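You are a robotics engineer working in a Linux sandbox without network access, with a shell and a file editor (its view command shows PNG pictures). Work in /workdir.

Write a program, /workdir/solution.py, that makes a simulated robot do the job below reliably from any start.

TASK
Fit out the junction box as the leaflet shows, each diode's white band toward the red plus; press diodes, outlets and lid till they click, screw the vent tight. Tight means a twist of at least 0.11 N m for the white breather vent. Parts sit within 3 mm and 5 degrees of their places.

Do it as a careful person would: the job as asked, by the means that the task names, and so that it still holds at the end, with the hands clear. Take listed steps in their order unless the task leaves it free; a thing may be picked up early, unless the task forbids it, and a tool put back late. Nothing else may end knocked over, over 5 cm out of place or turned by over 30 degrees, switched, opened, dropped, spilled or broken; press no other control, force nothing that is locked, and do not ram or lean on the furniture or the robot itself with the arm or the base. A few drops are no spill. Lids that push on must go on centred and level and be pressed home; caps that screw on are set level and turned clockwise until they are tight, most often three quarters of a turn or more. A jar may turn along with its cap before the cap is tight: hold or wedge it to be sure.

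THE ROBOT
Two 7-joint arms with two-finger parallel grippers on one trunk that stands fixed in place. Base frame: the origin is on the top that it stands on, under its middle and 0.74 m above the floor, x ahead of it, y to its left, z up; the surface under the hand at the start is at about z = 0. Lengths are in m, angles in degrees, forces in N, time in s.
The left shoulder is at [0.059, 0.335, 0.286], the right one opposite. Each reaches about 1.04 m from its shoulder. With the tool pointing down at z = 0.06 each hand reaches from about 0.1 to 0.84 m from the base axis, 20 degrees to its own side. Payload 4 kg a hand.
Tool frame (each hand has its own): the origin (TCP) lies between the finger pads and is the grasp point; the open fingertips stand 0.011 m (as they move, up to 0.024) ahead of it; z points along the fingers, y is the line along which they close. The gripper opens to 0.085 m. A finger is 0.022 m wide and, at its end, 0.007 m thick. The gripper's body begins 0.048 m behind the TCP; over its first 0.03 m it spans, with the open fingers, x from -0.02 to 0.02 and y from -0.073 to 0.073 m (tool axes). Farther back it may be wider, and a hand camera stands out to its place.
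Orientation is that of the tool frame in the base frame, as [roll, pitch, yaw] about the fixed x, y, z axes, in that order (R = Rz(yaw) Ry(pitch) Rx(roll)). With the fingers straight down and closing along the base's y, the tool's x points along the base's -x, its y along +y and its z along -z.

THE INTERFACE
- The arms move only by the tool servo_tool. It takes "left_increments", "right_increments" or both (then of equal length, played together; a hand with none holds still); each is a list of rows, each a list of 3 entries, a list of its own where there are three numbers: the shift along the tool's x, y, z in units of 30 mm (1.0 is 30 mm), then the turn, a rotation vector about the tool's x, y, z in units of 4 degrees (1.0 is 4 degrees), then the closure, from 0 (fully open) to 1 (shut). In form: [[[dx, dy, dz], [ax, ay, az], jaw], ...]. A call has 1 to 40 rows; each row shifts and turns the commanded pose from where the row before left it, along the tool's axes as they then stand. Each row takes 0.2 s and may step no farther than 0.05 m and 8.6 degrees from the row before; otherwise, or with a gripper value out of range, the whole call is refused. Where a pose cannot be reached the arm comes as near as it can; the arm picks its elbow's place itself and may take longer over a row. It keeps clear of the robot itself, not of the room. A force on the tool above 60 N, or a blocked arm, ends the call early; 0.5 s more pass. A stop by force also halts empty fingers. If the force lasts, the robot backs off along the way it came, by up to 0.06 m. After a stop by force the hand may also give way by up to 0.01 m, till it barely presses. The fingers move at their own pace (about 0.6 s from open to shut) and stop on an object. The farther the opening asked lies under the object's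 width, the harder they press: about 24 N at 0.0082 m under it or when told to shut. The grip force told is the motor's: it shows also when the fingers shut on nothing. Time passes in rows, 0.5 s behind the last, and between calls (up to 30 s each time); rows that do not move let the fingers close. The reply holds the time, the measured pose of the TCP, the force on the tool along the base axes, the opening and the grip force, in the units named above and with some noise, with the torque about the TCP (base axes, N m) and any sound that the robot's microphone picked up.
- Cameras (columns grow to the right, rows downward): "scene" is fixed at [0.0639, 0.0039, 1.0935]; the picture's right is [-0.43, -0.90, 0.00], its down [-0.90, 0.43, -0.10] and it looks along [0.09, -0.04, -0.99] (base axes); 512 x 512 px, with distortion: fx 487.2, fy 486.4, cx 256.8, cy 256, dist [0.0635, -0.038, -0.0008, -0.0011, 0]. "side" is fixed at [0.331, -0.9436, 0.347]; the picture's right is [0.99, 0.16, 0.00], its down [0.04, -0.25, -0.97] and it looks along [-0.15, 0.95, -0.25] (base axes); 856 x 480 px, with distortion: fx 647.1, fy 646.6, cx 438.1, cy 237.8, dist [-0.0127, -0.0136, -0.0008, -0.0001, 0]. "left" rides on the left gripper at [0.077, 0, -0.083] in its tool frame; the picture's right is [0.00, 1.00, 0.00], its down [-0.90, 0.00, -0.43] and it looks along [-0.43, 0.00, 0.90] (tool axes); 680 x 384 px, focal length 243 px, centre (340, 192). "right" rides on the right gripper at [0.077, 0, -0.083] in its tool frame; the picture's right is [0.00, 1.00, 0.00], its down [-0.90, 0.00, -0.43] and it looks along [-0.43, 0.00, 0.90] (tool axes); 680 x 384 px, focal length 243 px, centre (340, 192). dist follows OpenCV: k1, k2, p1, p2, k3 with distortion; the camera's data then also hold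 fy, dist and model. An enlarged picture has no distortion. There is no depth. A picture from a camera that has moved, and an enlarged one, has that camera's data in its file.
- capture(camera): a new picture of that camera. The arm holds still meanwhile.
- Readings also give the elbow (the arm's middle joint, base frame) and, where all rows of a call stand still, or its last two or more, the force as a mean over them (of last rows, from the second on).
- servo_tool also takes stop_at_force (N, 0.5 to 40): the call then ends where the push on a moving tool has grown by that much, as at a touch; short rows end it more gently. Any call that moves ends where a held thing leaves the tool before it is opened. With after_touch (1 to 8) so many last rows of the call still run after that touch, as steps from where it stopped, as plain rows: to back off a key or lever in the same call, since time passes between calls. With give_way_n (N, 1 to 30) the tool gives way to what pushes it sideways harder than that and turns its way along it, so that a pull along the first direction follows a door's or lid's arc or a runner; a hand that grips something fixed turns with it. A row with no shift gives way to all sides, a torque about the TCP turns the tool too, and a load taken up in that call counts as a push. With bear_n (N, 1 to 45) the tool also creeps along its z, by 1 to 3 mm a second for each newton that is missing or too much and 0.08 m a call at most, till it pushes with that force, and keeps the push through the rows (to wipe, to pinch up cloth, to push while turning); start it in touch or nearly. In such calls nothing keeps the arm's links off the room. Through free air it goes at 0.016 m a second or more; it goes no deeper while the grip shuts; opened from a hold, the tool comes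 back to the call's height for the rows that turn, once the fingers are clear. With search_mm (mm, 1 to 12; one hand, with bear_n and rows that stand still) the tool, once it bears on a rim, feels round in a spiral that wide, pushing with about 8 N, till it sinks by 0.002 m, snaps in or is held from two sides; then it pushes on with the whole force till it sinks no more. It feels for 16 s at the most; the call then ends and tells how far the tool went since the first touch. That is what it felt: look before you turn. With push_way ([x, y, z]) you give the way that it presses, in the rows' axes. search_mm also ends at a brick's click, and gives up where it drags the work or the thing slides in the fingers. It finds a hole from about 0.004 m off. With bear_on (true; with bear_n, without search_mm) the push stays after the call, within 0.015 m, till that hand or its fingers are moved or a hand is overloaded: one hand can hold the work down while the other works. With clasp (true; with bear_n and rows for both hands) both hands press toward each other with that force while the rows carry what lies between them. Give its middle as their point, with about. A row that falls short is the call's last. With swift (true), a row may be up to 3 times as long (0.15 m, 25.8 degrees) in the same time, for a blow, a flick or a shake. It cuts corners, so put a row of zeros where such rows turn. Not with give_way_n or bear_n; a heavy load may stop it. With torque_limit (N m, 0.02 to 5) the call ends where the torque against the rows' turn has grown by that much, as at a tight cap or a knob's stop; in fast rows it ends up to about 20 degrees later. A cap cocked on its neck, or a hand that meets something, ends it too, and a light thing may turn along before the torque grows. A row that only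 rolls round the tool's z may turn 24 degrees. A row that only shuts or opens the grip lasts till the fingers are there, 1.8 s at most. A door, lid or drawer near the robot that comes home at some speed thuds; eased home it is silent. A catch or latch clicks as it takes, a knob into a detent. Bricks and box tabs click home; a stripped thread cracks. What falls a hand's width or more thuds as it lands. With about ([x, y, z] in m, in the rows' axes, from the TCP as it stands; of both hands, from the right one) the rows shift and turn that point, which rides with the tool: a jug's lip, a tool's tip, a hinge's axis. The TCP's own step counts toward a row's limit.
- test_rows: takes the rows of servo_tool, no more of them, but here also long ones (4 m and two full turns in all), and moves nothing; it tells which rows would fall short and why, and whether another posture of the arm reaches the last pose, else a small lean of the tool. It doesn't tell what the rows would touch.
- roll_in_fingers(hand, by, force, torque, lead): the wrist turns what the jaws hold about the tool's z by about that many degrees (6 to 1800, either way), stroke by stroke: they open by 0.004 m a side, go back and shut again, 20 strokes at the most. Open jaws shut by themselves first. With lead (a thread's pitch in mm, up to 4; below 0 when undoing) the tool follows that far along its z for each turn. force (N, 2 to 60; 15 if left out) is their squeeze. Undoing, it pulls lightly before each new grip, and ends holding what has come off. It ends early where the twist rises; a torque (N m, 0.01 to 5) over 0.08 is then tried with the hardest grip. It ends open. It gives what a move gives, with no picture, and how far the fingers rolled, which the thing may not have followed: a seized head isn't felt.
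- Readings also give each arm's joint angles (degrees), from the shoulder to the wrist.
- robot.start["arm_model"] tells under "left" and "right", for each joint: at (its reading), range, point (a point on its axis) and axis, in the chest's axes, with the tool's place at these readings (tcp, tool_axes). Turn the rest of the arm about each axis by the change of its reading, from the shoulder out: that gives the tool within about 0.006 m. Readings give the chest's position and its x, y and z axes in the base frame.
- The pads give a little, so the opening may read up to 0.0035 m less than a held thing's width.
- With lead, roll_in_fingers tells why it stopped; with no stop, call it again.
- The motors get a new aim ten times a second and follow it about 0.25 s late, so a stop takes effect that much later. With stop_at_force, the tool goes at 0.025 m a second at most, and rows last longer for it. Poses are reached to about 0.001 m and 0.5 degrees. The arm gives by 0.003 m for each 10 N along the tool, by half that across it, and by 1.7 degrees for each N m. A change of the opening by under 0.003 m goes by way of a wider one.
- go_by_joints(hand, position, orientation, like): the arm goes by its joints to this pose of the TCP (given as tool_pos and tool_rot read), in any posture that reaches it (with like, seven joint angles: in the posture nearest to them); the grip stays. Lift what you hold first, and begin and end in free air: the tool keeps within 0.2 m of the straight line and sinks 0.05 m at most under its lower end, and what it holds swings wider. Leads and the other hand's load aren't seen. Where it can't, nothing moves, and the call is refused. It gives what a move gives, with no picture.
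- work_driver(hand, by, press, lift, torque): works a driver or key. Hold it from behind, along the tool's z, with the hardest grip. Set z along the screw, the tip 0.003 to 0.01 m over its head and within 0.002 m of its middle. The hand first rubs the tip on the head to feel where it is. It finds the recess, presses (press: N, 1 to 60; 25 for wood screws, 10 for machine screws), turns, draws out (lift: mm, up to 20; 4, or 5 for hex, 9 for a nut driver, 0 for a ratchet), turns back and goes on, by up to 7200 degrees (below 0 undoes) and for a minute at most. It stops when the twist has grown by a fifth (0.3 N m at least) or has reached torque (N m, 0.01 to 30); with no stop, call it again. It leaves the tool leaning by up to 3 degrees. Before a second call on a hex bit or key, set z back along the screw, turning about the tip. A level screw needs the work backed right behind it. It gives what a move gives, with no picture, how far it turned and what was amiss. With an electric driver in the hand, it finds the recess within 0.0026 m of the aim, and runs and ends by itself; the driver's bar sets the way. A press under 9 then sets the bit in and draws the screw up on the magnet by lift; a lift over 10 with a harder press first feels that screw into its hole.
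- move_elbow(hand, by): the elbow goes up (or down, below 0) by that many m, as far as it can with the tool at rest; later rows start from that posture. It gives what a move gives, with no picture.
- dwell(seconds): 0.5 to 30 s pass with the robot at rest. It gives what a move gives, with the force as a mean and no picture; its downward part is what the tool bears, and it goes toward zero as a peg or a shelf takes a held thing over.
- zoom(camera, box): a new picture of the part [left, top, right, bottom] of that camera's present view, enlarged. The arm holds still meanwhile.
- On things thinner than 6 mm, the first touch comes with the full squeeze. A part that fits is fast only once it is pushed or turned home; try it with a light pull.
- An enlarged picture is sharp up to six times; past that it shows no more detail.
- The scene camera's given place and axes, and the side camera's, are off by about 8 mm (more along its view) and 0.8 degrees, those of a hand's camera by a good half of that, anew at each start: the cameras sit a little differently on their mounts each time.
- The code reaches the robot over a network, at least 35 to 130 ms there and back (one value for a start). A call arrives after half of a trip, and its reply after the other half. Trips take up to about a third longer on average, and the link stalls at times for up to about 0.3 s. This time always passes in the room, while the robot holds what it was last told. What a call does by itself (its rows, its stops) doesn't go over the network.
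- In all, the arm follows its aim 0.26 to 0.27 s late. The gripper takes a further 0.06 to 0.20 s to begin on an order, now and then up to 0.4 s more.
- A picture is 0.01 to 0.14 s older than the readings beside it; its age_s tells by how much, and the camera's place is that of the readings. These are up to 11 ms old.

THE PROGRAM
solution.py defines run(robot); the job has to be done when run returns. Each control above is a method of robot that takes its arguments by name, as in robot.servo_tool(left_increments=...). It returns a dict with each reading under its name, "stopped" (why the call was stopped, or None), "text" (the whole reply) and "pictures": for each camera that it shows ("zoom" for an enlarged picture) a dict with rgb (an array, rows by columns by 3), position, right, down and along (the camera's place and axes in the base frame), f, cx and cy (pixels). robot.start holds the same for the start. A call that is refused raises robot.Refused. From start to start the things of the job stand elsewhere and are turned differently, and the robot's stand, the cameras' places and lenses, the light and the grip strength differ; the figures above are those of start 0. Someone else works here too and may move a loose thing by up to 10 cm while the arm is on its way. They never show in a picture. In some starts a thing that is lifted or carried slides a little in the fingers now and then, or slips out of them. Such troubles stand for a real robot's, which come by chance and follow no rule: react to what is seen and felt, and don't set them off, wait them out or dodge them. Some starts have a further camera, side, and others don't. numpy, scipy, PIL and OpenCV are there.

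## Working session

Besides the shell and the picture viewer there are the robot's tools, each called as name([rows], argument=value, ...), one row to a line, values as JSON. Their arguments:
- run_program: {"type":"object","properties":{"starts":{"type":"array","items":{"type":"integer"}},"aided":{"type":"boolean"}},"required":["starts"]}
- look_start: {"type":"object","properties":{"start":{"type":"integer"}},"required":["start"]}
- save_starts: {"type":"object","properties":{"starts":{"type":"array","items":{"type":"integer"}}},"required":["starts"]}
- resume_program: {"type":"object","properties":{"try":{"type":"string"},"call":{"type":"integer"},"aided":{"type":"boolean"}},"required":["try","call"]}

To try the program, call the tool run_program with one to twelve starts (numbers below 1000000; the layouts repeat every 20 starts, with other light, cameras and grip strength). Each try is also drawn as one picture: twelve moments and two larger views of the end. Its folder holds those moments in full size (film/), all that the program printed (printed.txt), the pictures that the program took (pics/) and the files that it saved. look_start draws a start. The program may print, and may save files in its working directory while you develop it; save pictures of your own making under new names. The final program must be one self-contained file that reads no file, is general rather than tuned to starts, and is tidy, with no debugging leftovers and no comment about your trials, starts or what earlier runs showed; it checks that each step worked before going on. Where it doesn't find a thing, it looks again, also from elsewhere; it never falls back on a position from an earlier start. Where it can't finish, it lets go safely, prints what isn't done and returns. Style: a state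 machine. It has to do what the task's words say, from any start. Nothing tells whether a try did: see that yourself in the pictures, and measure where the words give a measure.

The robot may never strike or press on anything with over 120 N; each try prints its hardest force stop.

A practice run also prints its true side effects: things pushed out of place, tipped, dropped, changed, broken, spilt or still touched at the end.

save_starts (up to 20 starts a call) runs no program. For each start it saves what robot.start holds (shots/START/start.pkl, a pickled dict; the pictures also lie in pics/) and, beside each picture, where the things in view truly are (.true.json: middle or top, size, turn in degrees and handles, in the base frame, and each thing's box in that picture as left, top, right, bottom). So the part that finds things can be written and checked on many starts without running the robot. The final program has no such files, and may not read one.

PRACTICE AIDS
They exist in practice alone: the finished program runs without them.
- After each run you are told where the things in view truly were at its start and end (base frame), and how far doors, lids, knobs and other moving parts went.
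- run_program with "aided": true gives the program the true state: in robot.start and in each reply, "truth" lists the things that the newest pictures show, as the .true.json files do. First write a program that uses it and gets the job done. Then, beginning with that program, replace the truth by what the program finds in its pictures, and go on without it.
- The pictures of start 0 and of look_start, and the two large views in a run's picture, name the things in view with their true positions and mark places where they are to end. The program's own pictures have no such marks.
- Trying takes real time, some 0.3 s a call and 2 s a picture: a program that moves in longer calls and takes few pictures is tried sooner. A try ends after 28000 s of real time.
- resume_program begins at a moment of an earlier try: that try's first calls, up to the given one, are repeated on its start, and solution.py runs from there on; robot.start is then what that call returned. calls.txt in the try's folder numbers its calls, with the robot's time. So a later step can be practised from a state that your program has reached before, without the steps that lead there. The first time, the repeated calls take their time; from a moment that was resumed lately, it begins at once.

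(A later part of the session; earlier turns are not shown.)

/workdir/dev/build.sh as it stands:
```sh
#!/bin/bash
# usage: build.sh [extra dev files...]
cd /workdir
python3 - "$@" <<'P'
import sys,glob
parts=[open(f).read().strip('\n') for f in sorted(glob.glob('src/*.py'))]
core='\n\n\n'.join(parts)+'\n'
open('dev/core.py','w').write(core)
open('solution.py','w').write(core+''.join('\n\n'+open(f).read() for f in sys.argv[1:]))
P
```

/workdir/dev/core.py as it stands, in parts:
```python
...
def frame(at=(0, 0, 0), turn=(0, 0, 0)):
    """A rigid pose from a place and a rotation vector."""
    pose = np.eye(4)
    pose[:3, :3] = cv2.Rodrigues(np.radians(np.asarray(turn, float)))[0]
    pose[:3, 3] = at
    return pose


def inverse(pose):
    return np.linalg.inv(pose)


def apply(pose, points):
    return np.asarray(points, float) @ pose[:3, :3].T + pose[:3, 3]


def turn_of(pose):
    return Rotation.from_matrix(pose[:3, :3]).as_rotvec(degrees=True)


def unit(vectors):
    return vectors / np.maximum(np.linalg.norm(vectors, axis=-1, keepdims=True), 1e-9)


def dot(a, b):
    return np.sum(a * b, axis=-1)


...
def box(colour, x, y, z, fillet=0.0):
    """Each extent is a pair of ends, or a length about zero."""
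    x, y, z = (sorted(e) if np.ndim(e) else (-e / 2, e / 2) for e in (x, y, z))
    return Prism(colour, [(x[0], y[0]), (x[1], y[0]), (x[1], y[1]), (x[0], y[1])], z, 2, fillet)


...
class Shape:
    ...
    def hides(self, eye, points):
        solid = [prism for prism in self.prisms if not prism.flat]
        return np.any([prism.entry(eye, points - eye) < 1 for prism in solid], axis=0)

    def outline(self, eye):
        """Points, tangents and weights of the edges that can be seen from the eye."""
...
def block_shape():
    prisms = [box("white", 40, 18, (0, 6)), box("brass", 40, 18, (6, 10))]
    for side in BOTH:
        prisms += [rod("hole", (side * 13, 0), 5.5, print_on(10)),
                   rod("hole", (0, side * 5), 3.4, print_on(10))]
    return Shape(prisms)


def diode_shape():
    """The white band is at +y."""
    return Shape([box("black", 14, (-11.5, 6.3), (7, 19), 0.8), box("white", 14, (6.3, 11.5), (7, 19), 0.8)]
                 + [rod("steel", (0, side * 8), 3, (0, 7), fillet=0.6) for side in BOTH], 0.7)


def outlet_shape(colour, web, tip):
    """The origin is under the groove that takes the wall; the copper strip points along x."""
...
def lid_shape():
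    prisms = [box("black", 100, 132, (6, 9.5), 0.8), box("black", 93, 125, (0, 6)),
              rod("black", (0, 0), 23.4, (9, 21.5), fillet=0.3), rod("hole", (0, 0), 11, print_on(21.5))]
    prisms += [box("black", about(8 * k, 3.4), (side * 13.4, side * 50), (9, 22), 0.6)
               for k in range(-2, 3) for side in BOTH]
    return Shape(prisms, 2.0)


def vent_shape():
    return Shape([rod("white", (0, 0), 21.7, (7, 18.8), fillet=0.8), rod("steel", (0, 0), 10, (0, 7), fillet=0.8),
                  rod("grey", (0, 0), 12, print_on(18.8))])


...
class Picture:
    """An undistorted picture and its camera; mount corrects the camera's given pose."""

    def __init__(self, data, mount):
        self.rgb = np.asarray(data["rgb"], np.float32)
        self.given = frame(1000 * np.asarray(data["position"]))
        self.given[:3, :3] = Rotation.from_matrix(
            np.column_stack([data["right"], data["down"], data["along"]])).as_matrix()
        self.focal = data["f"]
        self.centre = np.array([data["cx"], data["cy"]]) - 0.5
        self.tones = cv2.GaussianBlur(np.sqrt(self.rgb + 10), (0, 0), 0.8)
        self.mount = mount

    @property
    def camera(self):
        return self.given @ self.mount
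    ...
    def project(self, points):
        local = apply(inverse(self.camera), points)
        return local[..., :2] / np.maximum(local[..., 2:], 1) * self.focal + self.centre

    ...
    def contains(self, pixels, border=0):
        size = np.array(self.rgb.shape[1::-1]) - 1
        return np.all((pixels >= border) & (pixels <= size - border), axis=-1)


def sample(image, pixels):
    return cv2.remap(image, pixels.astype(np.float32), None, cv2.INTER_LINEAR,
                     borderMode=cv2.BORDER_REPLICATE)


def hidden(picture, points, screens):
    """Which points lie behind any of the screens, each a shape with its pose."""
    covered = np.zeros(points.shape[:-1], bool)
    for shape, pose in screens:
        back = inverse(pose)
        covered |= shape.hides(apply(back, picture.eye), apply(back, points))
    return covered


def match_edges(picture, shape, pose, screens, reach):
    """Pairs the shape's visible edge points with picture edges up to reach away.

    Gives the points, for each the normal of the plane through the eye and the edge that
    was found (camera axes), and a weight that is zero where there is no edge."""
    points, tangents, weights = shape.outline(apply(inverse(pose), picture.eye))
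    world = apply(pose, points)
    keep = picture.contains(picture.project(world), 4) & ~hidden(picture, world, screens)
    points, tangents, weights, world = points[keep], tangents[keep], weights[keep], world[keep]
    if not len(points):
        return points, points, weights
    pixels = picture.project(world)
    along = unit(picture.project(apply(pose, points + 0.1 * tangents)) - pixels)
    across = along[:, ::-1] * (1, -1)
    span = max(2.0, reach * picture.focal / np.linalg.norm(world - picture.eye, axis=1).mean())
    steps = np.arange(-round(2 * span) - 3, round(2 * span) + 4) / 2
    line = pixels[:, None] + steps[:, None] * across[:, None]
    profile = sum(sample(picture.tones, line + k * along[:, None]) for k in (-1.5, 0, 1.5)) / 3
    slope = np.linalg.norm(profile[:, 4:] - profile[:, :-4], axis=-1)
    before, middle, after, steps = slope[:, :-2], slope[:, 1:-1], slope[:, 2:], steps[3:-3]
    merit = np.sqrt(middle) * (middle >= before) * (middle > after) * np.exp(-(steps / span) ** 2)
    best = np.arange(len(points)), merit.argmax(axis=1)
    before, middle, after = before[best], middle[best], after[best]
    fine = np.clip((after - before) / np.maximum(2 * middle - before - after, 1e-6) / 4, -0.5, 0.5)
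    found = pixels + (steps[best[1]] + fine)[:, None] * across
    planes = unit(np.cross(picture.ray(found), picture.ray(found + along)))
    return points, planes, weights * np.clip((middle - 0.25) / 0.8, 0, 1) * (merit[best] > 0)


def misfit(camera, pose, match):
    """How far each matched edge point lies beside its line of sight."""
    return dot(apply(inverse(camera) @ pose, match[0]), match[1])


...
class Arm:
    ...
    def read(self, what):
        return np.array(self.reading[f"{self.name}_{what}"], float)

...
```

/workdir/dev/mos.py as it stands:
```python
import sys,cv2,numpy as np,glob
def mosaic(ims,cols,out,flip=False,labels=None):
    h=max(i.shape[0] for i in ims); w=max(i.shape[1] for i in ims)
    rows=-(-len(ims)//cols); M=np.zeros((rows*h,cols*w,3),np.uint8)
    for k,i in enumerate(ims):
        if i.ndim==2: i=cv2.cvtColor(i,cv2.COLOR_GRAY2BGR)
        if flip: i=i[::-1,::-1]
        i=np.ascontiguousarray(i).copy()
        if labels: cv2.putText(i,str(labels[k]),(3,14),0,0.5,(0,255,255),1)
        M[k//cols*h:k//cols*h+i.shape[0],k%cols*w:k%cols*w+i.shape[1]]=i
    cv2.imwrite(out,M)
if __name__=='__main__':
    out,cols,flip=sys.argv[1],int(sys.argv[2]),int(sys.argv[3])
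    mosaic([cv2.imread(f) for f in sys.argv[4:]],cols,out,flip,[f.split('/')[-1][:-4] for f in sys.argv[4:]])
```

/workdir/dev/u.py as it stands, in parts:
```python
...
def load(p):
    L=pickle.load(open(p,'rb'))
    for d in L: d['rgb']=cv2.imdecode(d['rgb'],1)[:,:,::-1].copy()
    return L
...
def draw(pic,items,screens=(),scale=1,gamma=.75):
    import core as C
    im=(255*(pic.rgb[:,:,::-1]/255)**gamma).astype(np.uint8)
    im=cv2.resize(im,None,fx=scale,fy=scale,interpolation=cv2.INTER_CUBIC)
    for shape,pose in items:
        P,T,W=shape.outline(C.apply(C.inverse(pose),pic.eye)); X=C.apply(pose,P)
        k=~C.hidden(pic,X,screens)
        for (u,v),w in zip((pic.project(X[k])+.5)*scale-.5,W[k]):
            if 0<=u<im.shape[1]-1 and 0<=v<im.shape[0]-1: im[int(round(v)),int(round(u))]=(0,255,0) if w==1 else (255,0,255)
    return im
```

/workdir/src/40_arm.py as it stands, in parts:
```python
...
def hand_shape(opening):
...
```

View /workdir/view/sc29.png

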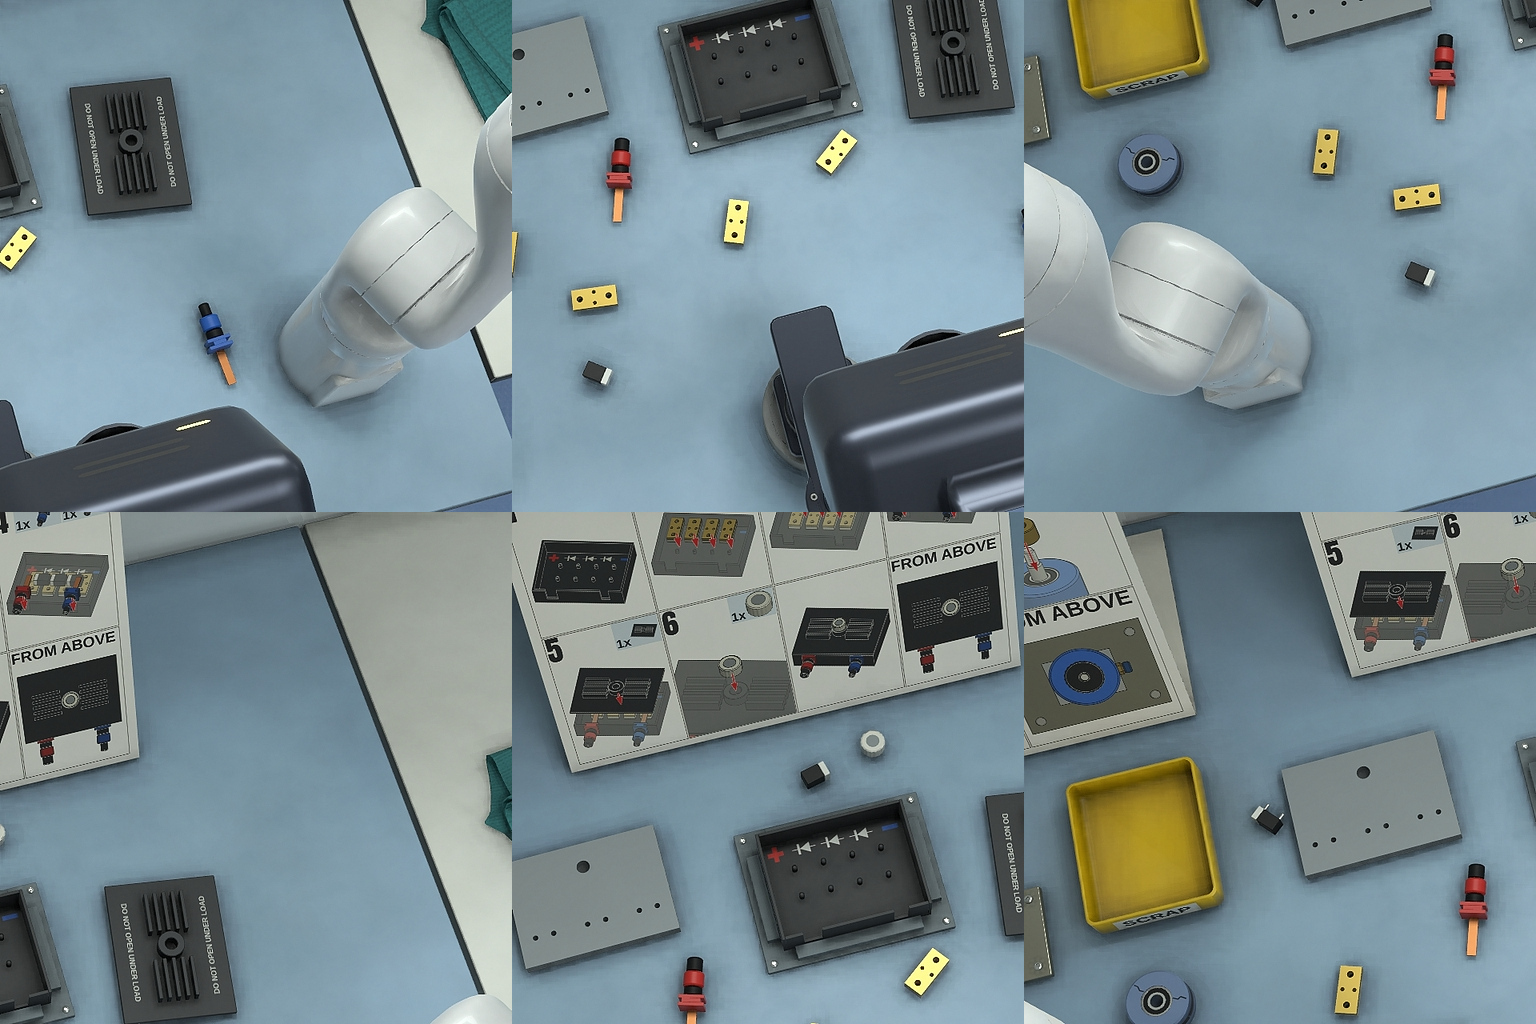

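View /workdir/view/hand29.png

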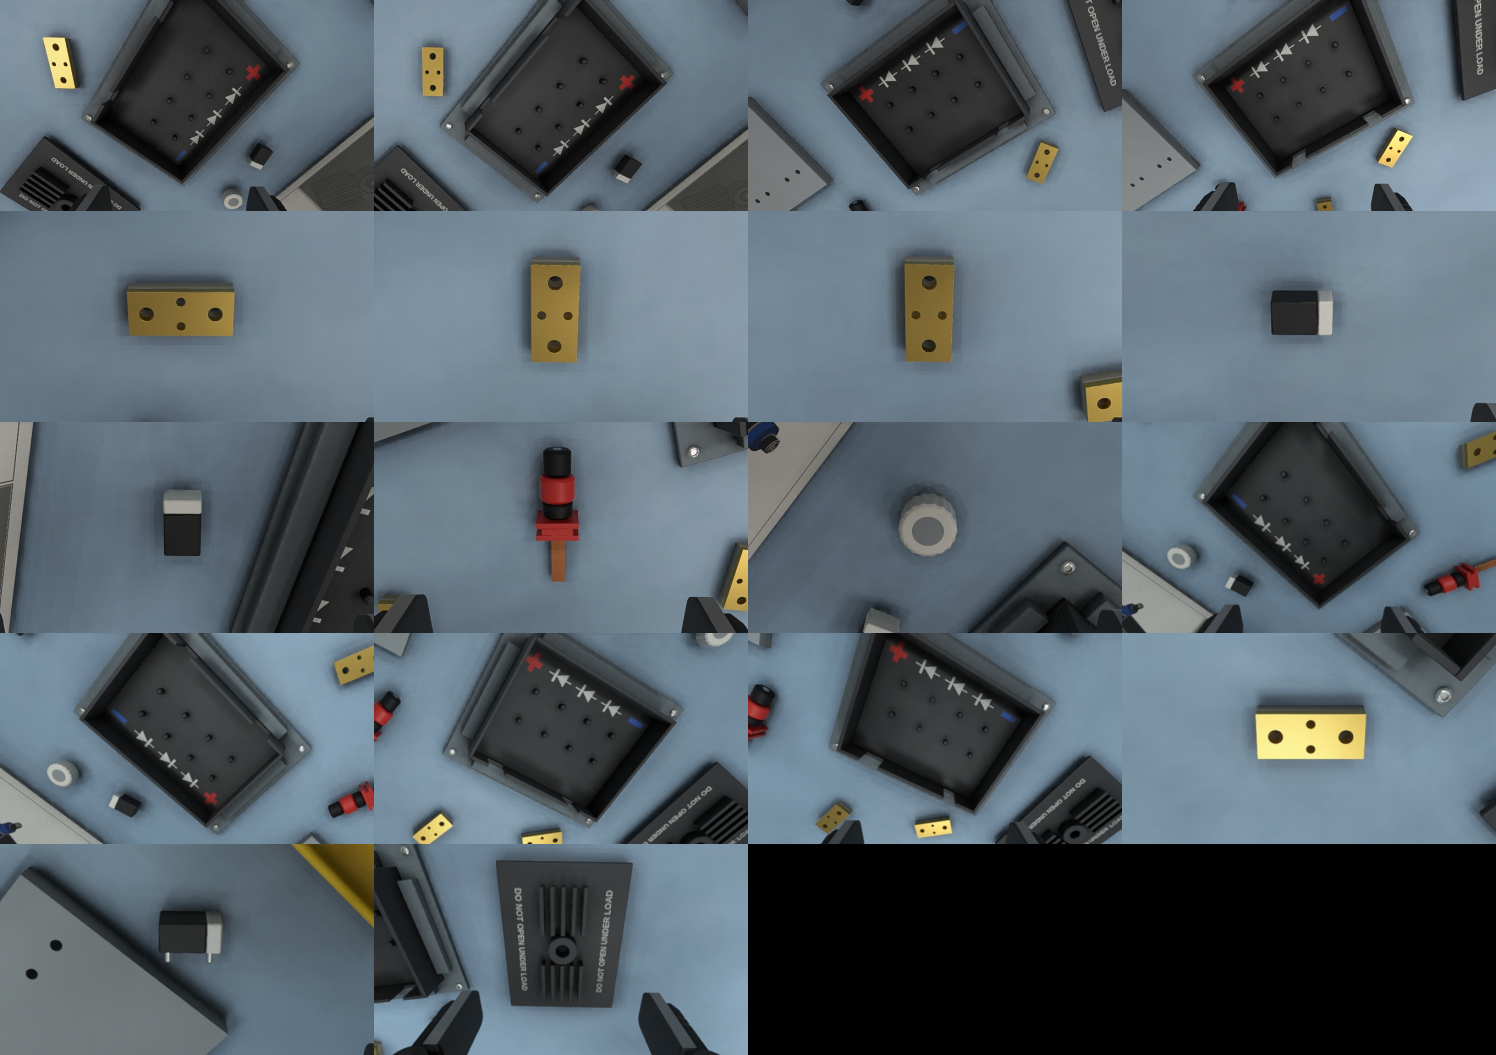

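```bash
cd /workdir/dev && export OMP_NUM_THREADS=1 && python3 -c "
from u import *
ims=[cv2.resize(cv2.imread(f'../view/{n}.png'),(768,520),interpolation=cv2.INTER_AREA) for n in ('sc21','sc26','hand21','hand26')]
mosaic(ims,2,'../view/a.png')
"
```

```text
(no output)
```

View /workdir/view/a.png

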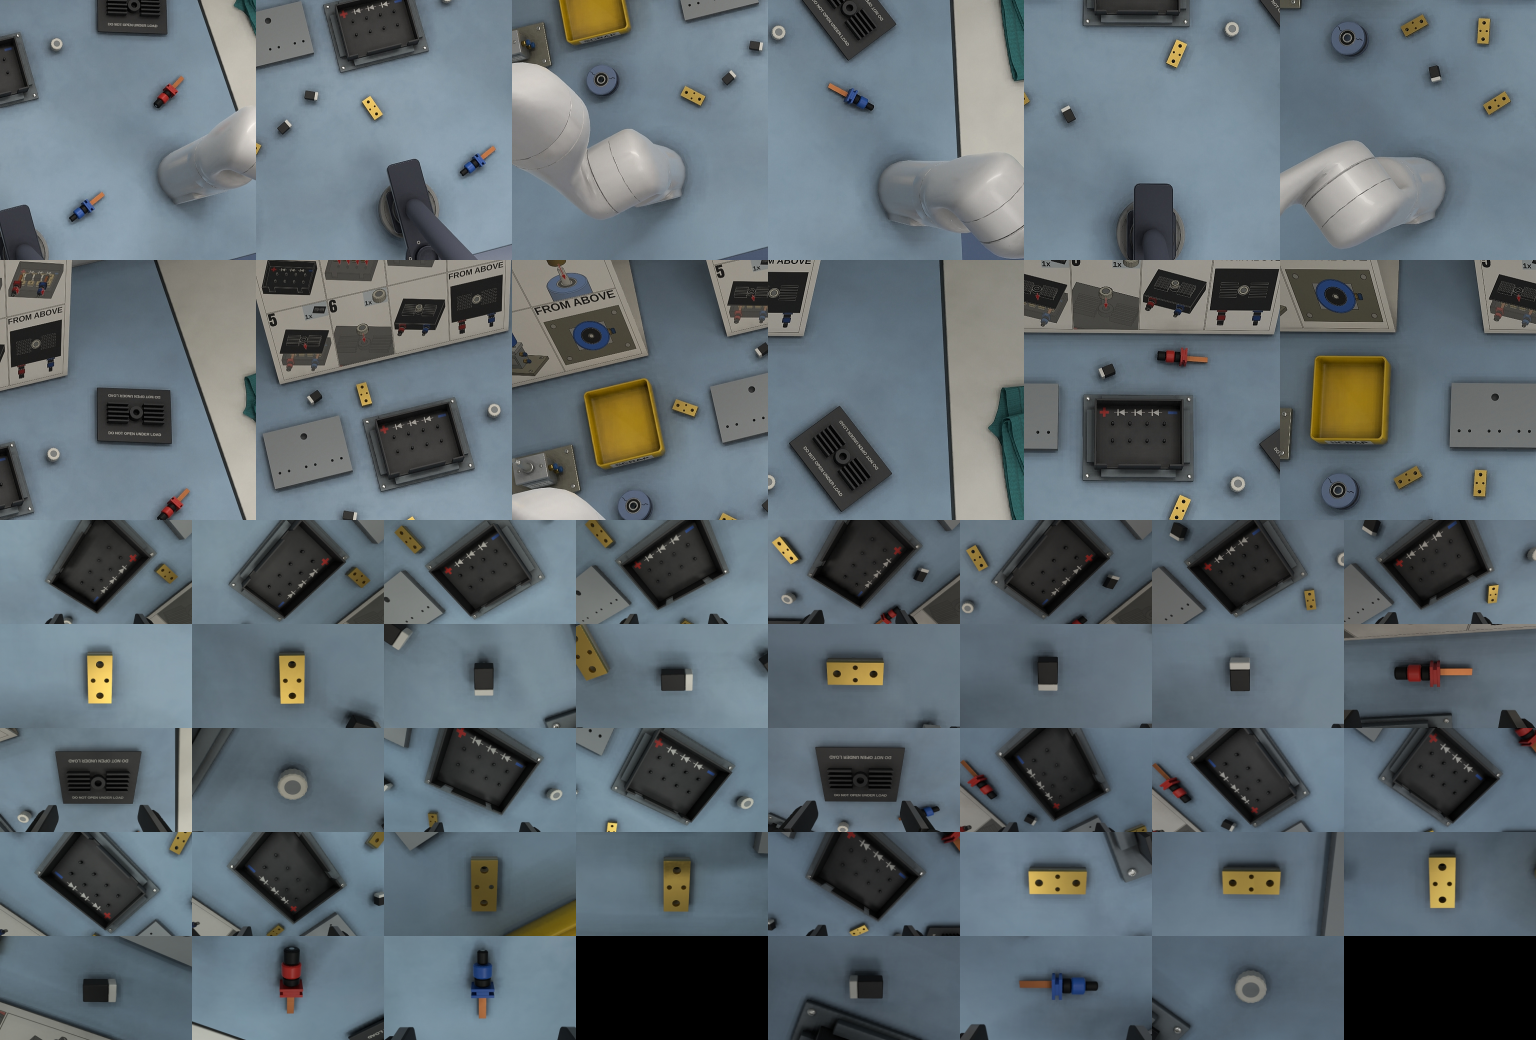

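```bash
cd /workdir && python3 - <<'P'
import re
s=open('src/30_vision.py').read()
s=s.replace('''    def __init__(self, data, mount):
''','''    def __init__(self, data, mount, screens=()):
''').replace('''        self.mount = mount

    @property
    def camera''','''        self.mount, self.screens = mount, list(screens)

    @property
    def camera''').replace('''    """An undistorted picture and its camera; mount corrects the camera's given pose."""''','''    """An undistorted picture and its camera.

    mount corrects the camera's given pose; screens are shapes, with their poses, that are in the way."""''')
s=s.replace('''

def sample(image''','''
    def shows(self, points):
        seen = self.contains(self.project(points), 4)
        for shape, pose in self.screens:
            back = inverse(pose)
            seen &= ~shape.hides(apply(back, self.eye), apply(back, points))
        return seen


def sample(image''')
a=s.index('def hidden('); b=s.index('def match_edges')
s=s[:a]+s[b:]
s=s.replace('def match_edges(picture, shape, pose, screens, reach):','def match_edges(picture, shape, pose, reach):')
s=s.replace('keep = picture.contains(picture.project(world), 4) & ~hidden(picture, world, screens)','keep = picture.shows(world)')
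s+='''

def strain(camera, pose, match, tolerance):
    """Misfits for least squares; those well beyond the tolerance count for little."""
    off = misfit(camera, pose, match)
    return off / 0.1 * np.sqrt(12 * match[2] / (len(off) + 20) / (1 + (off / tolerance) ** 2))


def agreement(picture, shape, pose):
    """The share of the shape's visible edges that the picture confirms."""
    points, _, weights = shape.outline(apply(inverse(pose), picture.eye))
    match = match_edges(picture, shape, pose, 1.0)
    close = np.abs(misfit(picture.camera, pose, match)) < 0.5
    return match[2][close].sum() / (weights[picture.shows(apply(pose, points))].sum() + 5)


def fit(pictures, shape, pose, slack, reach=3.0, axes=None):
    """The pose that lays the shape's edges on those in the pictures.

    slack is how far it may be off: three shifts and three turns, in the axes given or level ones."""
    axes = frame(pose[:3, 3]) if axes is None else axes
    local = inverse(axes) @ pose

    def moved(step):
        return axes @ frame(*np.split(step * slack, 2)) @ local

    def residuals(step, matches, tolerance):
        return np.concatenate([step] + [strain(p.camera, moved(step), m, tolerance) for p, m in zip(pictures, matches)])

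    step = np.zeros(6)
    for span in np.geomspace(reach, 0.6, 5):
        matches = [match_edges(picture, shape, moved(step), span) for picture in pictures]
        step = least_squares(residuals, step, args=(matches, span / 2), max_nfev=8).x
    return moved(step)


def fit_mount(pictures, shape, poses):
    """Corrects the pictures' common mount till they all see a level shape in one place; gives its pose.

    poses are where each picture by itself has the shape."""
    middle = np.mean([pose[:3, 3] for pose in poses], axis=0) * (1, 1, 0)
    first = frame(middle, (0, 0, heading_of(poses[0])))

    def unpack(step):
        return frame(step[:3], step[3:6]), first @ frame((*step[6:8], 0), (0, 0, step[8]))

    def residuals(step, matches, tolerance):
        mount, pose = unpack(step)
        return np.concatenate([step[:3] / 5, step[3:6] / 0.5]
                              + [strain(p.given @ mount, pose, m, tolerance) for p, m in zip(pictures, matches)])

    step = np.zeros(9)
    for tolerance in (30, 0.5, 0.3, 0.25):
        matches = [match_edges(picture, shape, pose, 0.8) for picture, pose in zip(pictures, poses)]
        step = least_squares(residuals, step, args=(matches, tolerance), max_nfev=15).x
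        pictures[0].mount[:], pose = unpack(step)
        poses = [pose] * len(pictures)
    return pose
'''
open('src/30_vision.py','w').write(s)
g=open('src/10_geom.py').read()
g=g.replace('''def unit(vectors):''','''def heading_of(pose):
    return np.degrees(np.arctan2(pose[1, 0], pose[0, 0]))


def unit(vectors):''')
open('src/10_geom.py','w').write(g)
u=open('dev/u.py').read().replace("k=~C.hidden(pic,X,screens)","k=pic.shows(X)")
open('dev/u.py','w').write(u)
P
cat > src/35_find.py <<'P'
# ---------------------------------------------------------------- finding things by their colours

# Ranges of lightness, warmth and greenness, as logarithms relative to the bench's own colour.
COLOURS = {"bench": ((-0.6, 0.4), (-0.12, 0.08), (-0.04, 0.04)),
           "black": ((-3.0, -0.75), (0.1, 0.55), (-0.12, 0.08)),
           "nest": ((-1.1, -0.2), (0.1, 0.35), (-0.06, 0.06)),
           "grey": ((-0.5, 0.1), (0.1, 0.4), (-0.06, 0.06)),
           "white": ((-0.1, 1.0), (0.25, 0.55), (-0.06, 0.06)),
           "brass": ((-0.8, 0.7), (0.75, 1.6), (0.14, 0.4)),
           "copper": ((-0.9, 0.5), (0.9, 1.9), (-0.15, 0.1)),
           "red": ((-1.4, 0.1), (1.0, 2.4), (-1.0, -0.3)),
           "blue": ((-1.4, 0.0), (-1.5, -0.45), (-0.25, 0.1))}
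COLOUR_MARGIN = np.array([0.2, 0.07, 0.05])


def shades(rgb):
    red, green, blue = np.moveaxis(np.log(rgb + 8), -1, 0)
    return np.stack([(red + green + blue) / 3, red - blue, green - (red + blue) / 2], axis=-1)


def bench_shade(picture):
    """The commonest pale blue in the picture."""
    pixels = shades(cv2.blur(picture.rgb, (5, 5))[::5, ::5]).reshape(-1, 3)
    bluish = pixels[(pixels[:, 0] > 4.1) & (pixels[:, 1] < -0.14) & (pixels[:, 1] > -0.6)]
    return np.median(bluish if len(bluish) > 100 else pixels, axis=0)


class Patch:
    """A square of a picture, laid flat at the height of its centre, as maps of how well each colour fits."""

    def __init__(self, picture, centre, radius, cell):
        self.picture, self.centre, self.cell = picture, np.asarray(centre, float), cell
        steps = cell * np.arange(-round(radius / cell), round(radius / cell) + 1)
        self.points = self.centre + np.stack(np.meshgrid(steps, steps, 0), axis=-1)[:, :, 0]
        pixels = picture.project(self.points)
        self.seen = picture.contains(pixels)
        blur = 0.3 * cell * picture.focal / np.linalg.norm(self.centre - picture.eye)
        self.shades = shades(sample(cv2.GaussianBlur(picture.rgb, (0, 0), blur), pixels)) - bench_shade(picture)
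        self.maps = {}
        for colour, ranges in COLOURS.items():
            excess = (self.shades - np.clip(self.shades, *np.transpose(ranges))) / COLOUR_MARGIN
            self.maps[colour] = (np.exp(-dot(excess, excess)) * self.seen).astype(np.float32)

    def paint(self, shape, pose, half):
        """Masks of the colours that the shape shows, half cells to each side of the centre."""
        eye, canvas = self.picture.eye, np.full((2 * half + 1,) * 2, -1, np.int32)
        corners = [apply(pose, prism.corners) for prism in shape.prisms]
        order = sorted(range(len(corners)), key=lambda i: (round(corners[i][:, 2].max(), 2),
                                                           -np.linalg.norm(corners[i].mean(axis=0) - eye)))
        for i in order:
            flat = eye + (corners[i] - eye) * (self.centre[2] - eye[2]) / (corners[i][:, 2:] - eye[2])
            cells = np.round(8 * ((flat - self.centre)[:, :2] / self.cell + half)).astype(np.int32)
            cv2.fillConvexPoly(canvas, cv2.convexHull(cells), i, shift=3)
        names = np.array([prism.colour for prism in shape.prisms] + ["bench"])
        return {str(colour): (names == colour)[canvas] for colour in np.unique(names)}

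    def likeness(self, shape, pose, half):
        """For each cell, how well the shape and the bench around it fit when shifted there from the centre."""
        masks = self.paint(shape, pose, half)
        gap = cv2.distanceTransform(masks["bench"].astype(np.uint8), cv2.DIST_L2, 3) * self.cell
        masks["bench"] &= gap < 5
        total, weight = 0.0, 0.0
        for colour, mask in masks.items():
            if colour in COLOURS and mask.any():
                share = cv2.filter2D(self.maps[colour], -1, (mask / mask.sum()).astype(np.float32),
                                     borderType=cv2.BORDER_CONSTANT)
                say = min(1.0, mask.sum() * self.cell ** 2 / 60)
                total, weight = total + say * np.sqrt(np.abs(share)), weight + say
        return (total / weight) ** 2


def spot(picture, shape, rests, centre, radius, cell=1.5):
    """Where the shape may lie within radius of the centre, as (likeness, pose), the likeliest first."""
    middle = (shape.corners.min(axis=0) + shape.corners.max(axis=0)) / 2
    size = np.linalg.norm(shape.corners - middle, axis=1).max()
    patch = Patch(picture, (centre[0], centre[1], 12), radius + size + 10, cell)
    poses = [frame((centre[0], centre[1], 0), (0, 0, heading)) @ rest for rest, period in rests
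             for heading in np.linspace(0, period, int(period * size / 200) + 1, endpoint=False)]
    best, which = np.zeros(patch.seen.shape), np.zeros(patch.seen.shape, int)
    for index, pose in enumerate(poses):
        likeness = patch.likeness(shape, pose, round((size + 14) / cell))
        which[likeness > best] = index
        best = np.maximum(best, likeness)
    shifts = patch.points - patch.centre
    peaks = (best == ndimage.maximum_filter(best, round(2 * size / cell))) & (best > 0.3)
    peaks &= np.abs(shifts).max(axis=-1) <= radius
    found = [(best[i], frame(shifts[i]) @ poses[which[i]]) for i in zip(*np.nonzero(peaks))]
    return sorted(found, key=lambda sighting: -sighting[0])
P
cat > dev/t1.py <<'P'
from u import *
import core as C, time
from core import frame, apply, inverse
def rests(shape,turns):
    out=[]
    for t,per in turns:
        R=frame(turn=t); c=apply(R,shape.corners); m=(c.min(0)+c.max(0))/2
        out.append((frame((-m[0],-m[1],-c[:,2].min()))@R,per))
    return out
K={'housing':(C.HOUSING,[((0,0,0),360)]),'block':(C.block_shape(),[((0,0,0),180)]),'bypass':(C.diode_shape(),[((0,0,0),360),((0,90,0),360),((0,-90,0),360)]),
'red':(C.outlet_shape('red',16,13.3),[((0,0,0),360)]),'blue':(C.outlet_shape('blue',12,10),[((0,0,0),360)]),'lid':(C.lid_shape(),[((0,0,0),180)]),'vent':(C.vent_shape(),[((0,0,0),1)])}
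if __name__=='__main__':
  for s in (21,26,29):
    L=load(f'../runs/010_start{s}/log.pkl'); T=L[0]['all']
    tiles=[(x,y) for x in (150,450) for y in (-350,0,350)]
    for k,(sh,tr) in K.items():
        t0=time.time(); F=[]
        for d,c in zip(L[1:7],tiles): F+=C.spot(C.Picture(d,np.eye(4)),sh,rests(sh,tr),c,175,2.5 if k in('housing','lid') else 1.5)
        F.sort(key=lambda f:-f[0]); G=[]
        for f in F:
            if all(np.linalg.norm(f[1][:2,3]-g[1][:2,3])>20 for g in G): G.append(f)
        X=np.array([t['centre'][:2] for t in T if k in t['name']])*1000
        print(s,k,'%.1fs'%(time.time()-t0),[(round(float(f[0]),2),round(np.linalg.norm(X-f[1][:2,3],axis=1).min())) for f in G[:len(X)+3]])
P
dev/build.sh && cd dev && OMP_NUM_THREADS=1 python3 t1.py
```

```text
21 housing 18.9s [(0.63, 7), (0.53, 327), (0.4, 294), (0.4, 244)]
21 block 2.3s [(0.7, 6), (0.6, 8), (0.57, 8), (0.5, 9), (0.48, 87), (0.46, 139), (0.39, 238)]
21 bypass 8.7s [(0.84, 9), (0.82, 19), (0.76, 22), (0.67, 264), (0.56, 586), (0.56, 589)]
21 red 6.6s [(0.67, 7), (0.39, 263)]
21 blue 6.8s [(0.72, 6), (0.43, 275)]
21 lid 2.5s [(0.92, 4), (0.73, 340), (0.7, 499), (0.69, 326)]
21 vent 0.4s [(0.81, 5), (0.73, 165), (0.72, 376), (0.71, 409)]
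26 housing 22.5s [(0.61, 6), (0.48, 244), (0.35, 186), (0.3, 281)]
26 block 2.6s [(0.77, 6), (0.63, 3), (0.58, 6), (0.53, 4), (0.42, 144), (0.41, 81), (0.35, 320)]
26 bypass 9.0s [(0.91, 9), (0.84, 10), (0.77, 10), (0.63, 255), (0.61, 216), (0.56, 498)]
26 red 6.7s [(0.74, 10), (0.37, 356)]
26 blue 6.6s [(0.67, 12), (0.44, 349)]
26 lid 2.6s [(0.91, 10), (0.75, 298), (0.65, 400), (0.63, 48)]
26 vent 0.3s [(0.88, 8), (0.72, 397), (0.72, 236), (0.71, 656)]
29 housing 21.5s [(0.62, 7), (0.52, 224), (0.42, 163), (0.41, 272)]
29 block 2.4s [(0.55, 8), (0.54, 6), (0.48, 6), (0.46, 147), (0.44, 7), (0.43, 164), (0.43, 206)]
29 bypass 8.3s [(0.81, 15), (0.8, 15), (0.79, 20), (0.62, 398), (0.58, 200), (0.56, 181)]
29 red 6.4s [(0.66, 10), (0.39, 414)]
29 blue 6.4s [(0.66, 7), (0.4, 381)]
29 lid 2.5s [(0.92, 11), (0.77, 207), (0.67, 310), (0.48, 220)]
29 vent 0.3s [(0.82, 9), (0.73, 153), (0.71, 255), (0.69, 424)]
```

```bash
cd /workdir/dev && cat > t2.py <<'P'
from t1 import *
from scipy.spatial.transform import Rotation
def toolpose(d):
    r=d['read']; h=d['cam']
    return frame(1000*np.array(r[h+'_tool_pos']),Rotation.from_euler('xyz',r[h+'_tool_rot'],degrees=True).as_rotvec(degrees=True))
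def pic(d,mount): return C.Picture(d,mount,[(C.hand_shape(1000*d['read'][d['cam']+'_gripper_width']),toolpose(d))])
S={}
def gather(tag,p,k,sh,pose,cell):
    P=C.Patch(p,(pose[0,3],pose[1,3],12),120 if k in('housing','lid') else 50,cell)
    for c,m in P.paint(sh,pose,len(P.seen)//2).items():
        if c=='bench': m=m&(cv2.distanceTransform(m.astype(np.uint8),2,3)*cell<5)
        m=cv2.erode(m.astype(np.uint8),np.ones((3,3)))>0
        m&=P.seen
        if m.sum()>2: S.setdefault((c,k,tag),[]).append(P.shades[m][np.random.randint(0,m.sum(),200)])
if __name__=='__main__':
  ims=[]
  for s in (21,26,29):
    L=load(f'../runs/010_start{s}/log.pkl'); T=L[0]['all']
    for h in ('right','left'):
        t0=time.time(); mount=np.eye(4); P=[pic(d,mount) for d in L if d['tag']=='cal' and d['cam']==h]
        H=[np.array(t['centre'])*1000 for t in T if 'housing' in t['name']][0]
        poses=[]
        for p in P:
            f=C.spot(p,C.HOUSING,[(np.eye(4),1)],H,40,1.5)[0]
            q=C.fit([p],C.HOUSING,f[1],np.array([5,5,6,.6,.6,2]),4); poses.append(q)
        Hp=C.fit_mount(P,C.HOUSING,poses)
        print(s,h,Hp[:2,3],round(C.heading_of(Hp),2),mount[:3,3].round(1),C.turn_of(mount).round(2),[round(float(C.agreement(p,C.HOUSING,Hp)),2) for p in P],'%.1fs'%(time.time()-t0))
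        for p in P: gather('h',p,'housing',C.HOUSING,Hp,.5)
        o=[]
        for d in L:
            if 'thing' in d and d['cam']==h:
                t=d['thing']; k=[k for k in K if k in t['name']][0]; sh,tr=K[k]; p=pic(d,mount); X=np.array(t['centre'])*1000
                f=C.spot(p,sh,rests(sh,tr),X,20,2 if k=='lid' else .8)[0]
                q=C.fit([p],sh,f[1],np.array([3,3,.1,.1,2 if k in('red','blue') else .1,5]),3)
                o.append((k,round(float(f[0]),2),round(float(C.agreement(p,sh,q)),2)))
                gather('h',p,k,sh,q,.5)
                if s==26: ims.append(draw(p,[(sh,q)])[:,150:530])
        print('  ',o)
    tiles=[(x,y) for x in (150,450) for y in (-350,0,350)]
    for t in T:
        k=[k for k in K if k in t['name']]
        if not k: continue
        k=k[0]; sh,tr=K[k]; X=np.array(t['centre'])*1000
        p=C.Picture(L[1+np.argmin(np.abs(np.array(tiles)-X[:2]).max(1))],np.eye(4))
        f=C.spot(p,sh,rests(sh,tr) if k!='housing' else [(np.eye(4),1)],X,25,1.5)[0]
        q=C.fit([p],sh,f[1],np.array([3,3,.1,.1,.1,5]),3); gather('s',p,k,sh,q,1.)
  mosaic(ims,4,'../view/a.png')
  np.set_printoptions(precision=2)
  for k in sorted(S):
    print(*k,*np.percentile(np.vstack(S[k]),[5,50,95],axis=0).T)
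P
cd .. && python3 - <<'P'
s=open('src/40_arm.py').read()
print(s.count('box("black", (40, 100), 34, (-170, -84))'))
P
cd dev; sed -i "s/C.hand_shape(1000\*d\['read'\]\[d\['cam'\]+'_gripper_width'\])/C.Shape(C.hand_shape(1000*d['read'][d['cam']+'_gripper_width']).prisms[3:],20)/" t2.py; OMP_NUM_THREADS=1 python3 t2.py
```

```text
1
21 right [328.466 -30.386] -0.03 [-1.3  0.3 -3.2] [ 0.28 -0.47  0.29] [0.83, 0.85, 0.81, 0.85] 1.2s
   [('block', 0.62, 0.97), ('block', 0.58, 0.92), ('bypass', 0.93, 0.48), ('bypass', 0.88, 0.66), ('lid', 0.95, 0.87), ('vent', 0.88, 0.96)]
21 left [328.485 -30.699] -0.0 [-3.9  0.8  6.5] [0.14 0.32 0.05] [0.87, 0.81, 0.81, 0.89] 1.2s
   [('block', 0.7, 0.96), ('block', 0.64, 0.89), ('bypass', 0.95, 0.53), ('red', 0.74, 0.87), ('blue', 0.76, 0.85)]
26 right [377.961  19.803] 0.1 [5.5 3.2 2.7] [ 0.    0.15 -0.13] [0.81, 0.86, 0.81, 0.88] 1.2s
   [('block', 0.43, 0.97), ('bypass', 0.93, 0.42), ('bypass', 0.83, 0.47), ('red', 0.84, 0.85), ('lid', 0.94, 0.86)]
26 left [377.704  19.925] -0.25 [-0.6  1.4  5.4] [-0.25 -0.4   0.03] [0.78, 0.74, 0.75, 0.84] 1.2s
   [('block', 0.41, 0.91), ('block', 0.4, 0.82), ('block', 0.61, 0.88), ('bypass', 0.87, 0.51), ('blue', 0.81, 0.81), ('vent', 0.91, 0.96)]
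29 right [327.878 -30.141] 0.05 [ 2.4  3.3 -4.5] [ 0.03  0.04 -0.61] [0.87, 0.85, 0.8, 0.88] 1.1s
   [('block', 0.51, 0.9), ('block', 0.64, 0.95), ('block', 0.68, 0.93), ('bypass', 0.92, 0.56), ('bypass', 0.89, 0.47), ('red', 0.81, 0.86), ('vent', 0.9, 0.96)]
29 left [327.599 -30.086] 0.01 [0.6 2.7 1.1] [-0.1  -0.3  -0.64] [0.75, 0.8, 0.69, 0.81] 1.1s
   [('block', 0.44, 0.13), ('bypass', 0.81, 0.78), ('lid', 0.93, 0.82)]
bench block h [-0.6  -0.16  0.01] [-0.01  0.01  0.06] [-0.01 -0.    0.01]
bench block s [-0.5  -0.18  0.02] [-0.01  0.02  0.08] [-0.02 -0.    0.02]
bench blue h [-0.59 -0.23 -0.01] [-0.02 -0.    0.03] [-0.02 -0.01  0.01]
bench blue s [-0.78 -0.21 -0.03] [-0.04 -0.01  0.02] [-0.02 -0.    0.01]
bench bypass h [-0.84 -0.14 -0.01] [-0.02  0.    0.06] [-0.01 -0.    0.01]
bench bypass s [-0.61 -0.23 -0.08] [-0.02  0.    0.03] [-0.02 -0.    0.01]
bench housing h [-0.29 -0.13 -0.01] [-0.02  0.    0.03] [-0.01 -0.    0.01]
bench housing s [-0.25 -0.12 -0.01] [-0.01  0.01  0.03] [-0.01 -0.    0.01]
bench lid h [-0.44 -0.22 -0.08] [-0.01  0.01  0.04] [-0.01 -0.    0.01]
bench lid s [-0.78 -0.25 -0.08] [-0.02  0.01  0.04] [-0.02 -0.    0.01]
bench red h [-0.73 -0.24  0.01] [-0.02  0.01  0.05] [-0.03 -0.01  0.01]
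bench red s [-0.79 -0.27 -0.05] [-0.02  0.01  0.05] [-0.02 -0.    0.01]
bench vent h [-0.53 -0.17 -0.02] [-0.01  0.01  0.03] [-0.01 -0.    0.01]
bench vent s [-0.53 -0.21 -0.04] [-0.02 -0.    0.02] [-0.01 -0.    0.01]
black blue h [-1.93 -1.52 -0.89] [-0.04  0.17  0.27] [-0.06 -0.02  0.03]
black blue s [-1.98 -1.46 -0.99] [-0.13  0.16  0.25] [-0.05 -0.01  0.04]
black bypass h [-1.44 -0.99 -0.73] [0.07 0.25 0.29] [-0.04 -0.01  0.01]
black bypass s [-1.56 -0.96 -0.83] [0.05 0.25 0.29] [-0.04 -0.01  0.01]
black housing h [-1.99 -0.95 -0.68] [0.18 0.25 0.28] [-0.05 -0.02  0.02]
black housing s [-1.69 -0.76 -0.63] [0.12 0.25 0.27] [-0.04 -0.01  0.  ]
black lid h [-2.38 -0.9  -0.22] [0.18 0.24 0.28] [-0.04 -0.01  0.01]
black lid s [-2.21 -0.78 -0.34] [0.17 0.24 0.28] [-0.04 -0.02  0.01]
black red h [-1.88 -1.51 -1.17] [0.   0.21 0.29] [-0.05 -0.01  0.03]
black red s [-2.03 -1.49 -1.08] [-0.12  0.2   0.29] [-0.05 -0.01  0.04]
blue blue h [-1.85 -0.61 -0.35] [-1.04 -0.72  0.07] [-0.12 -0.08 -0.01]
blue blue s [-1.62 -0.55 -0.23] [-0.99 -0.62 -0.22] [-0.14 -0.08 -0.02]
blue housing h [-0.91 -0.59 -0.47] [-0.7  -0.55 -0.27] [-0.13 -0.1  -0.08]
blue housing s [-1.06 -0.64 -0.49] [-0.59 -0.44 -0.06] [-0.12 -0.1  -0.07]
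brass block h [-0.5  -0.05  0.36] [0.44 1.06 1.09] [0.1  0.22 0.23]
brass block s [-0.38  0.08  0.31] [0.61 1.02 1.09] [0.11 0.21 0.24]
copper blue h [-0.5  -0.33 -0.2 ] [1.03 1.14 1.18] [-0.05 -0.03 -0.01]
copper blue s [-0.28 -0.15 -0.02] [0.83 1.09 1.16] [-0.05 -0.02 -0.  ]
copper red h [-0.52 -0.3   0.2 ] [1.03 1.14 1.17] [-0.05 -0.03 -0.01]
copper red s [-0.25 -0.15  0.13] [0.75 1.06 1.18] [-0.06 -0.02  0.01]
grey vent h [-0.17 -0.12 -0.04] [0.2  0.21 0.23] [-0.02 -0.    0.  ]
grey vent s [-0.1  -0.03  0.03] [0.19 0.21 0.24] [-0.01 -0.01  0.01]
hole block h [-1.53 -1.19 -0.18] [0.12 0.84 1.74] [0.   0.13 0.41]
hole block s [-2.06 -1.27  0.24] [0.39 0.95 1.79] [-0.04  0.17  0.43]
hole lid h [-2.55 -2.28 -1.64] [0.16 0.22 0.31] [-0.05 -0.02  0.07]
hole lid s [-2.55 -2.19 -1.37] [0.17 0.23 0.31] [-0.04 -0.02  0.07]
nest housing h [-0.72 -0.46 -0.24] [0.08 0.15 0.18] [-0.02 -0.    0.01]
nest housing s [-0.83 -0.45 -0.23] [0.06 0.15 0.18] [-0.02 -0.    0.01]
red housing h [-1.24 -0.73 -0.57] [0.95 1.33 1.54] [-0.58 -0.5  -0.35]
red housing s [-1.11 -0.62 -0.52] [0.78 1.13 1.29] [-0.49 -0.42 -0.27]
red red h [-2.04 -0.73 -0.34] [0.24 1.24 1.62] [-0.63 -0.49 -0.02]
red red s [-1.8  -0.72 -0.29] [0.27 1.17 1.52] [-0.62 -0.45 -0.06]
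steel bypass h [-0.58 -0.13  0.27] [-0.01  0.01  0.23] [-0.01 -0.    0.01]
steel bypass s [-0.61 -0.41  0.41] [-0.03  0.    0.23] [-0.03 -0.    0.01]
white block h [-0.96 -0.61 -0.04] [0.01 0.24 0.31] [-0.    0.01  0.03]
white block s [-0.83 -0.75 -0.72] [0.15 0.19 0.22] [0.01 0.03 0.05]
white bypass h [-0.33  0.28  0.43] [0.15 0.28 0.31] [-0.01 -0.    0.01]
white bypass s [-0.37  0.32  0.43] [0.17 0.27 0.3 ] [-0.02 -0.01  0.  ]
white housing h [-0.1   0.16  0.25] [0.27 0.29 0.31] [-0.02 -0.01 -0.  ]
white housing s [-0.16  0.16  0.26] [0.26 0.27 0.29] [-0.03 -0.01 -0.01]
white vent h [-0.31  0.23  0.35] [0.18 0.31 0.34] [-0.01  0.    0.01]
white vent s [-0.49  0.29  0.4 ] [0.13 0.28 0.31] [-0.01 -0.    0.01]
```

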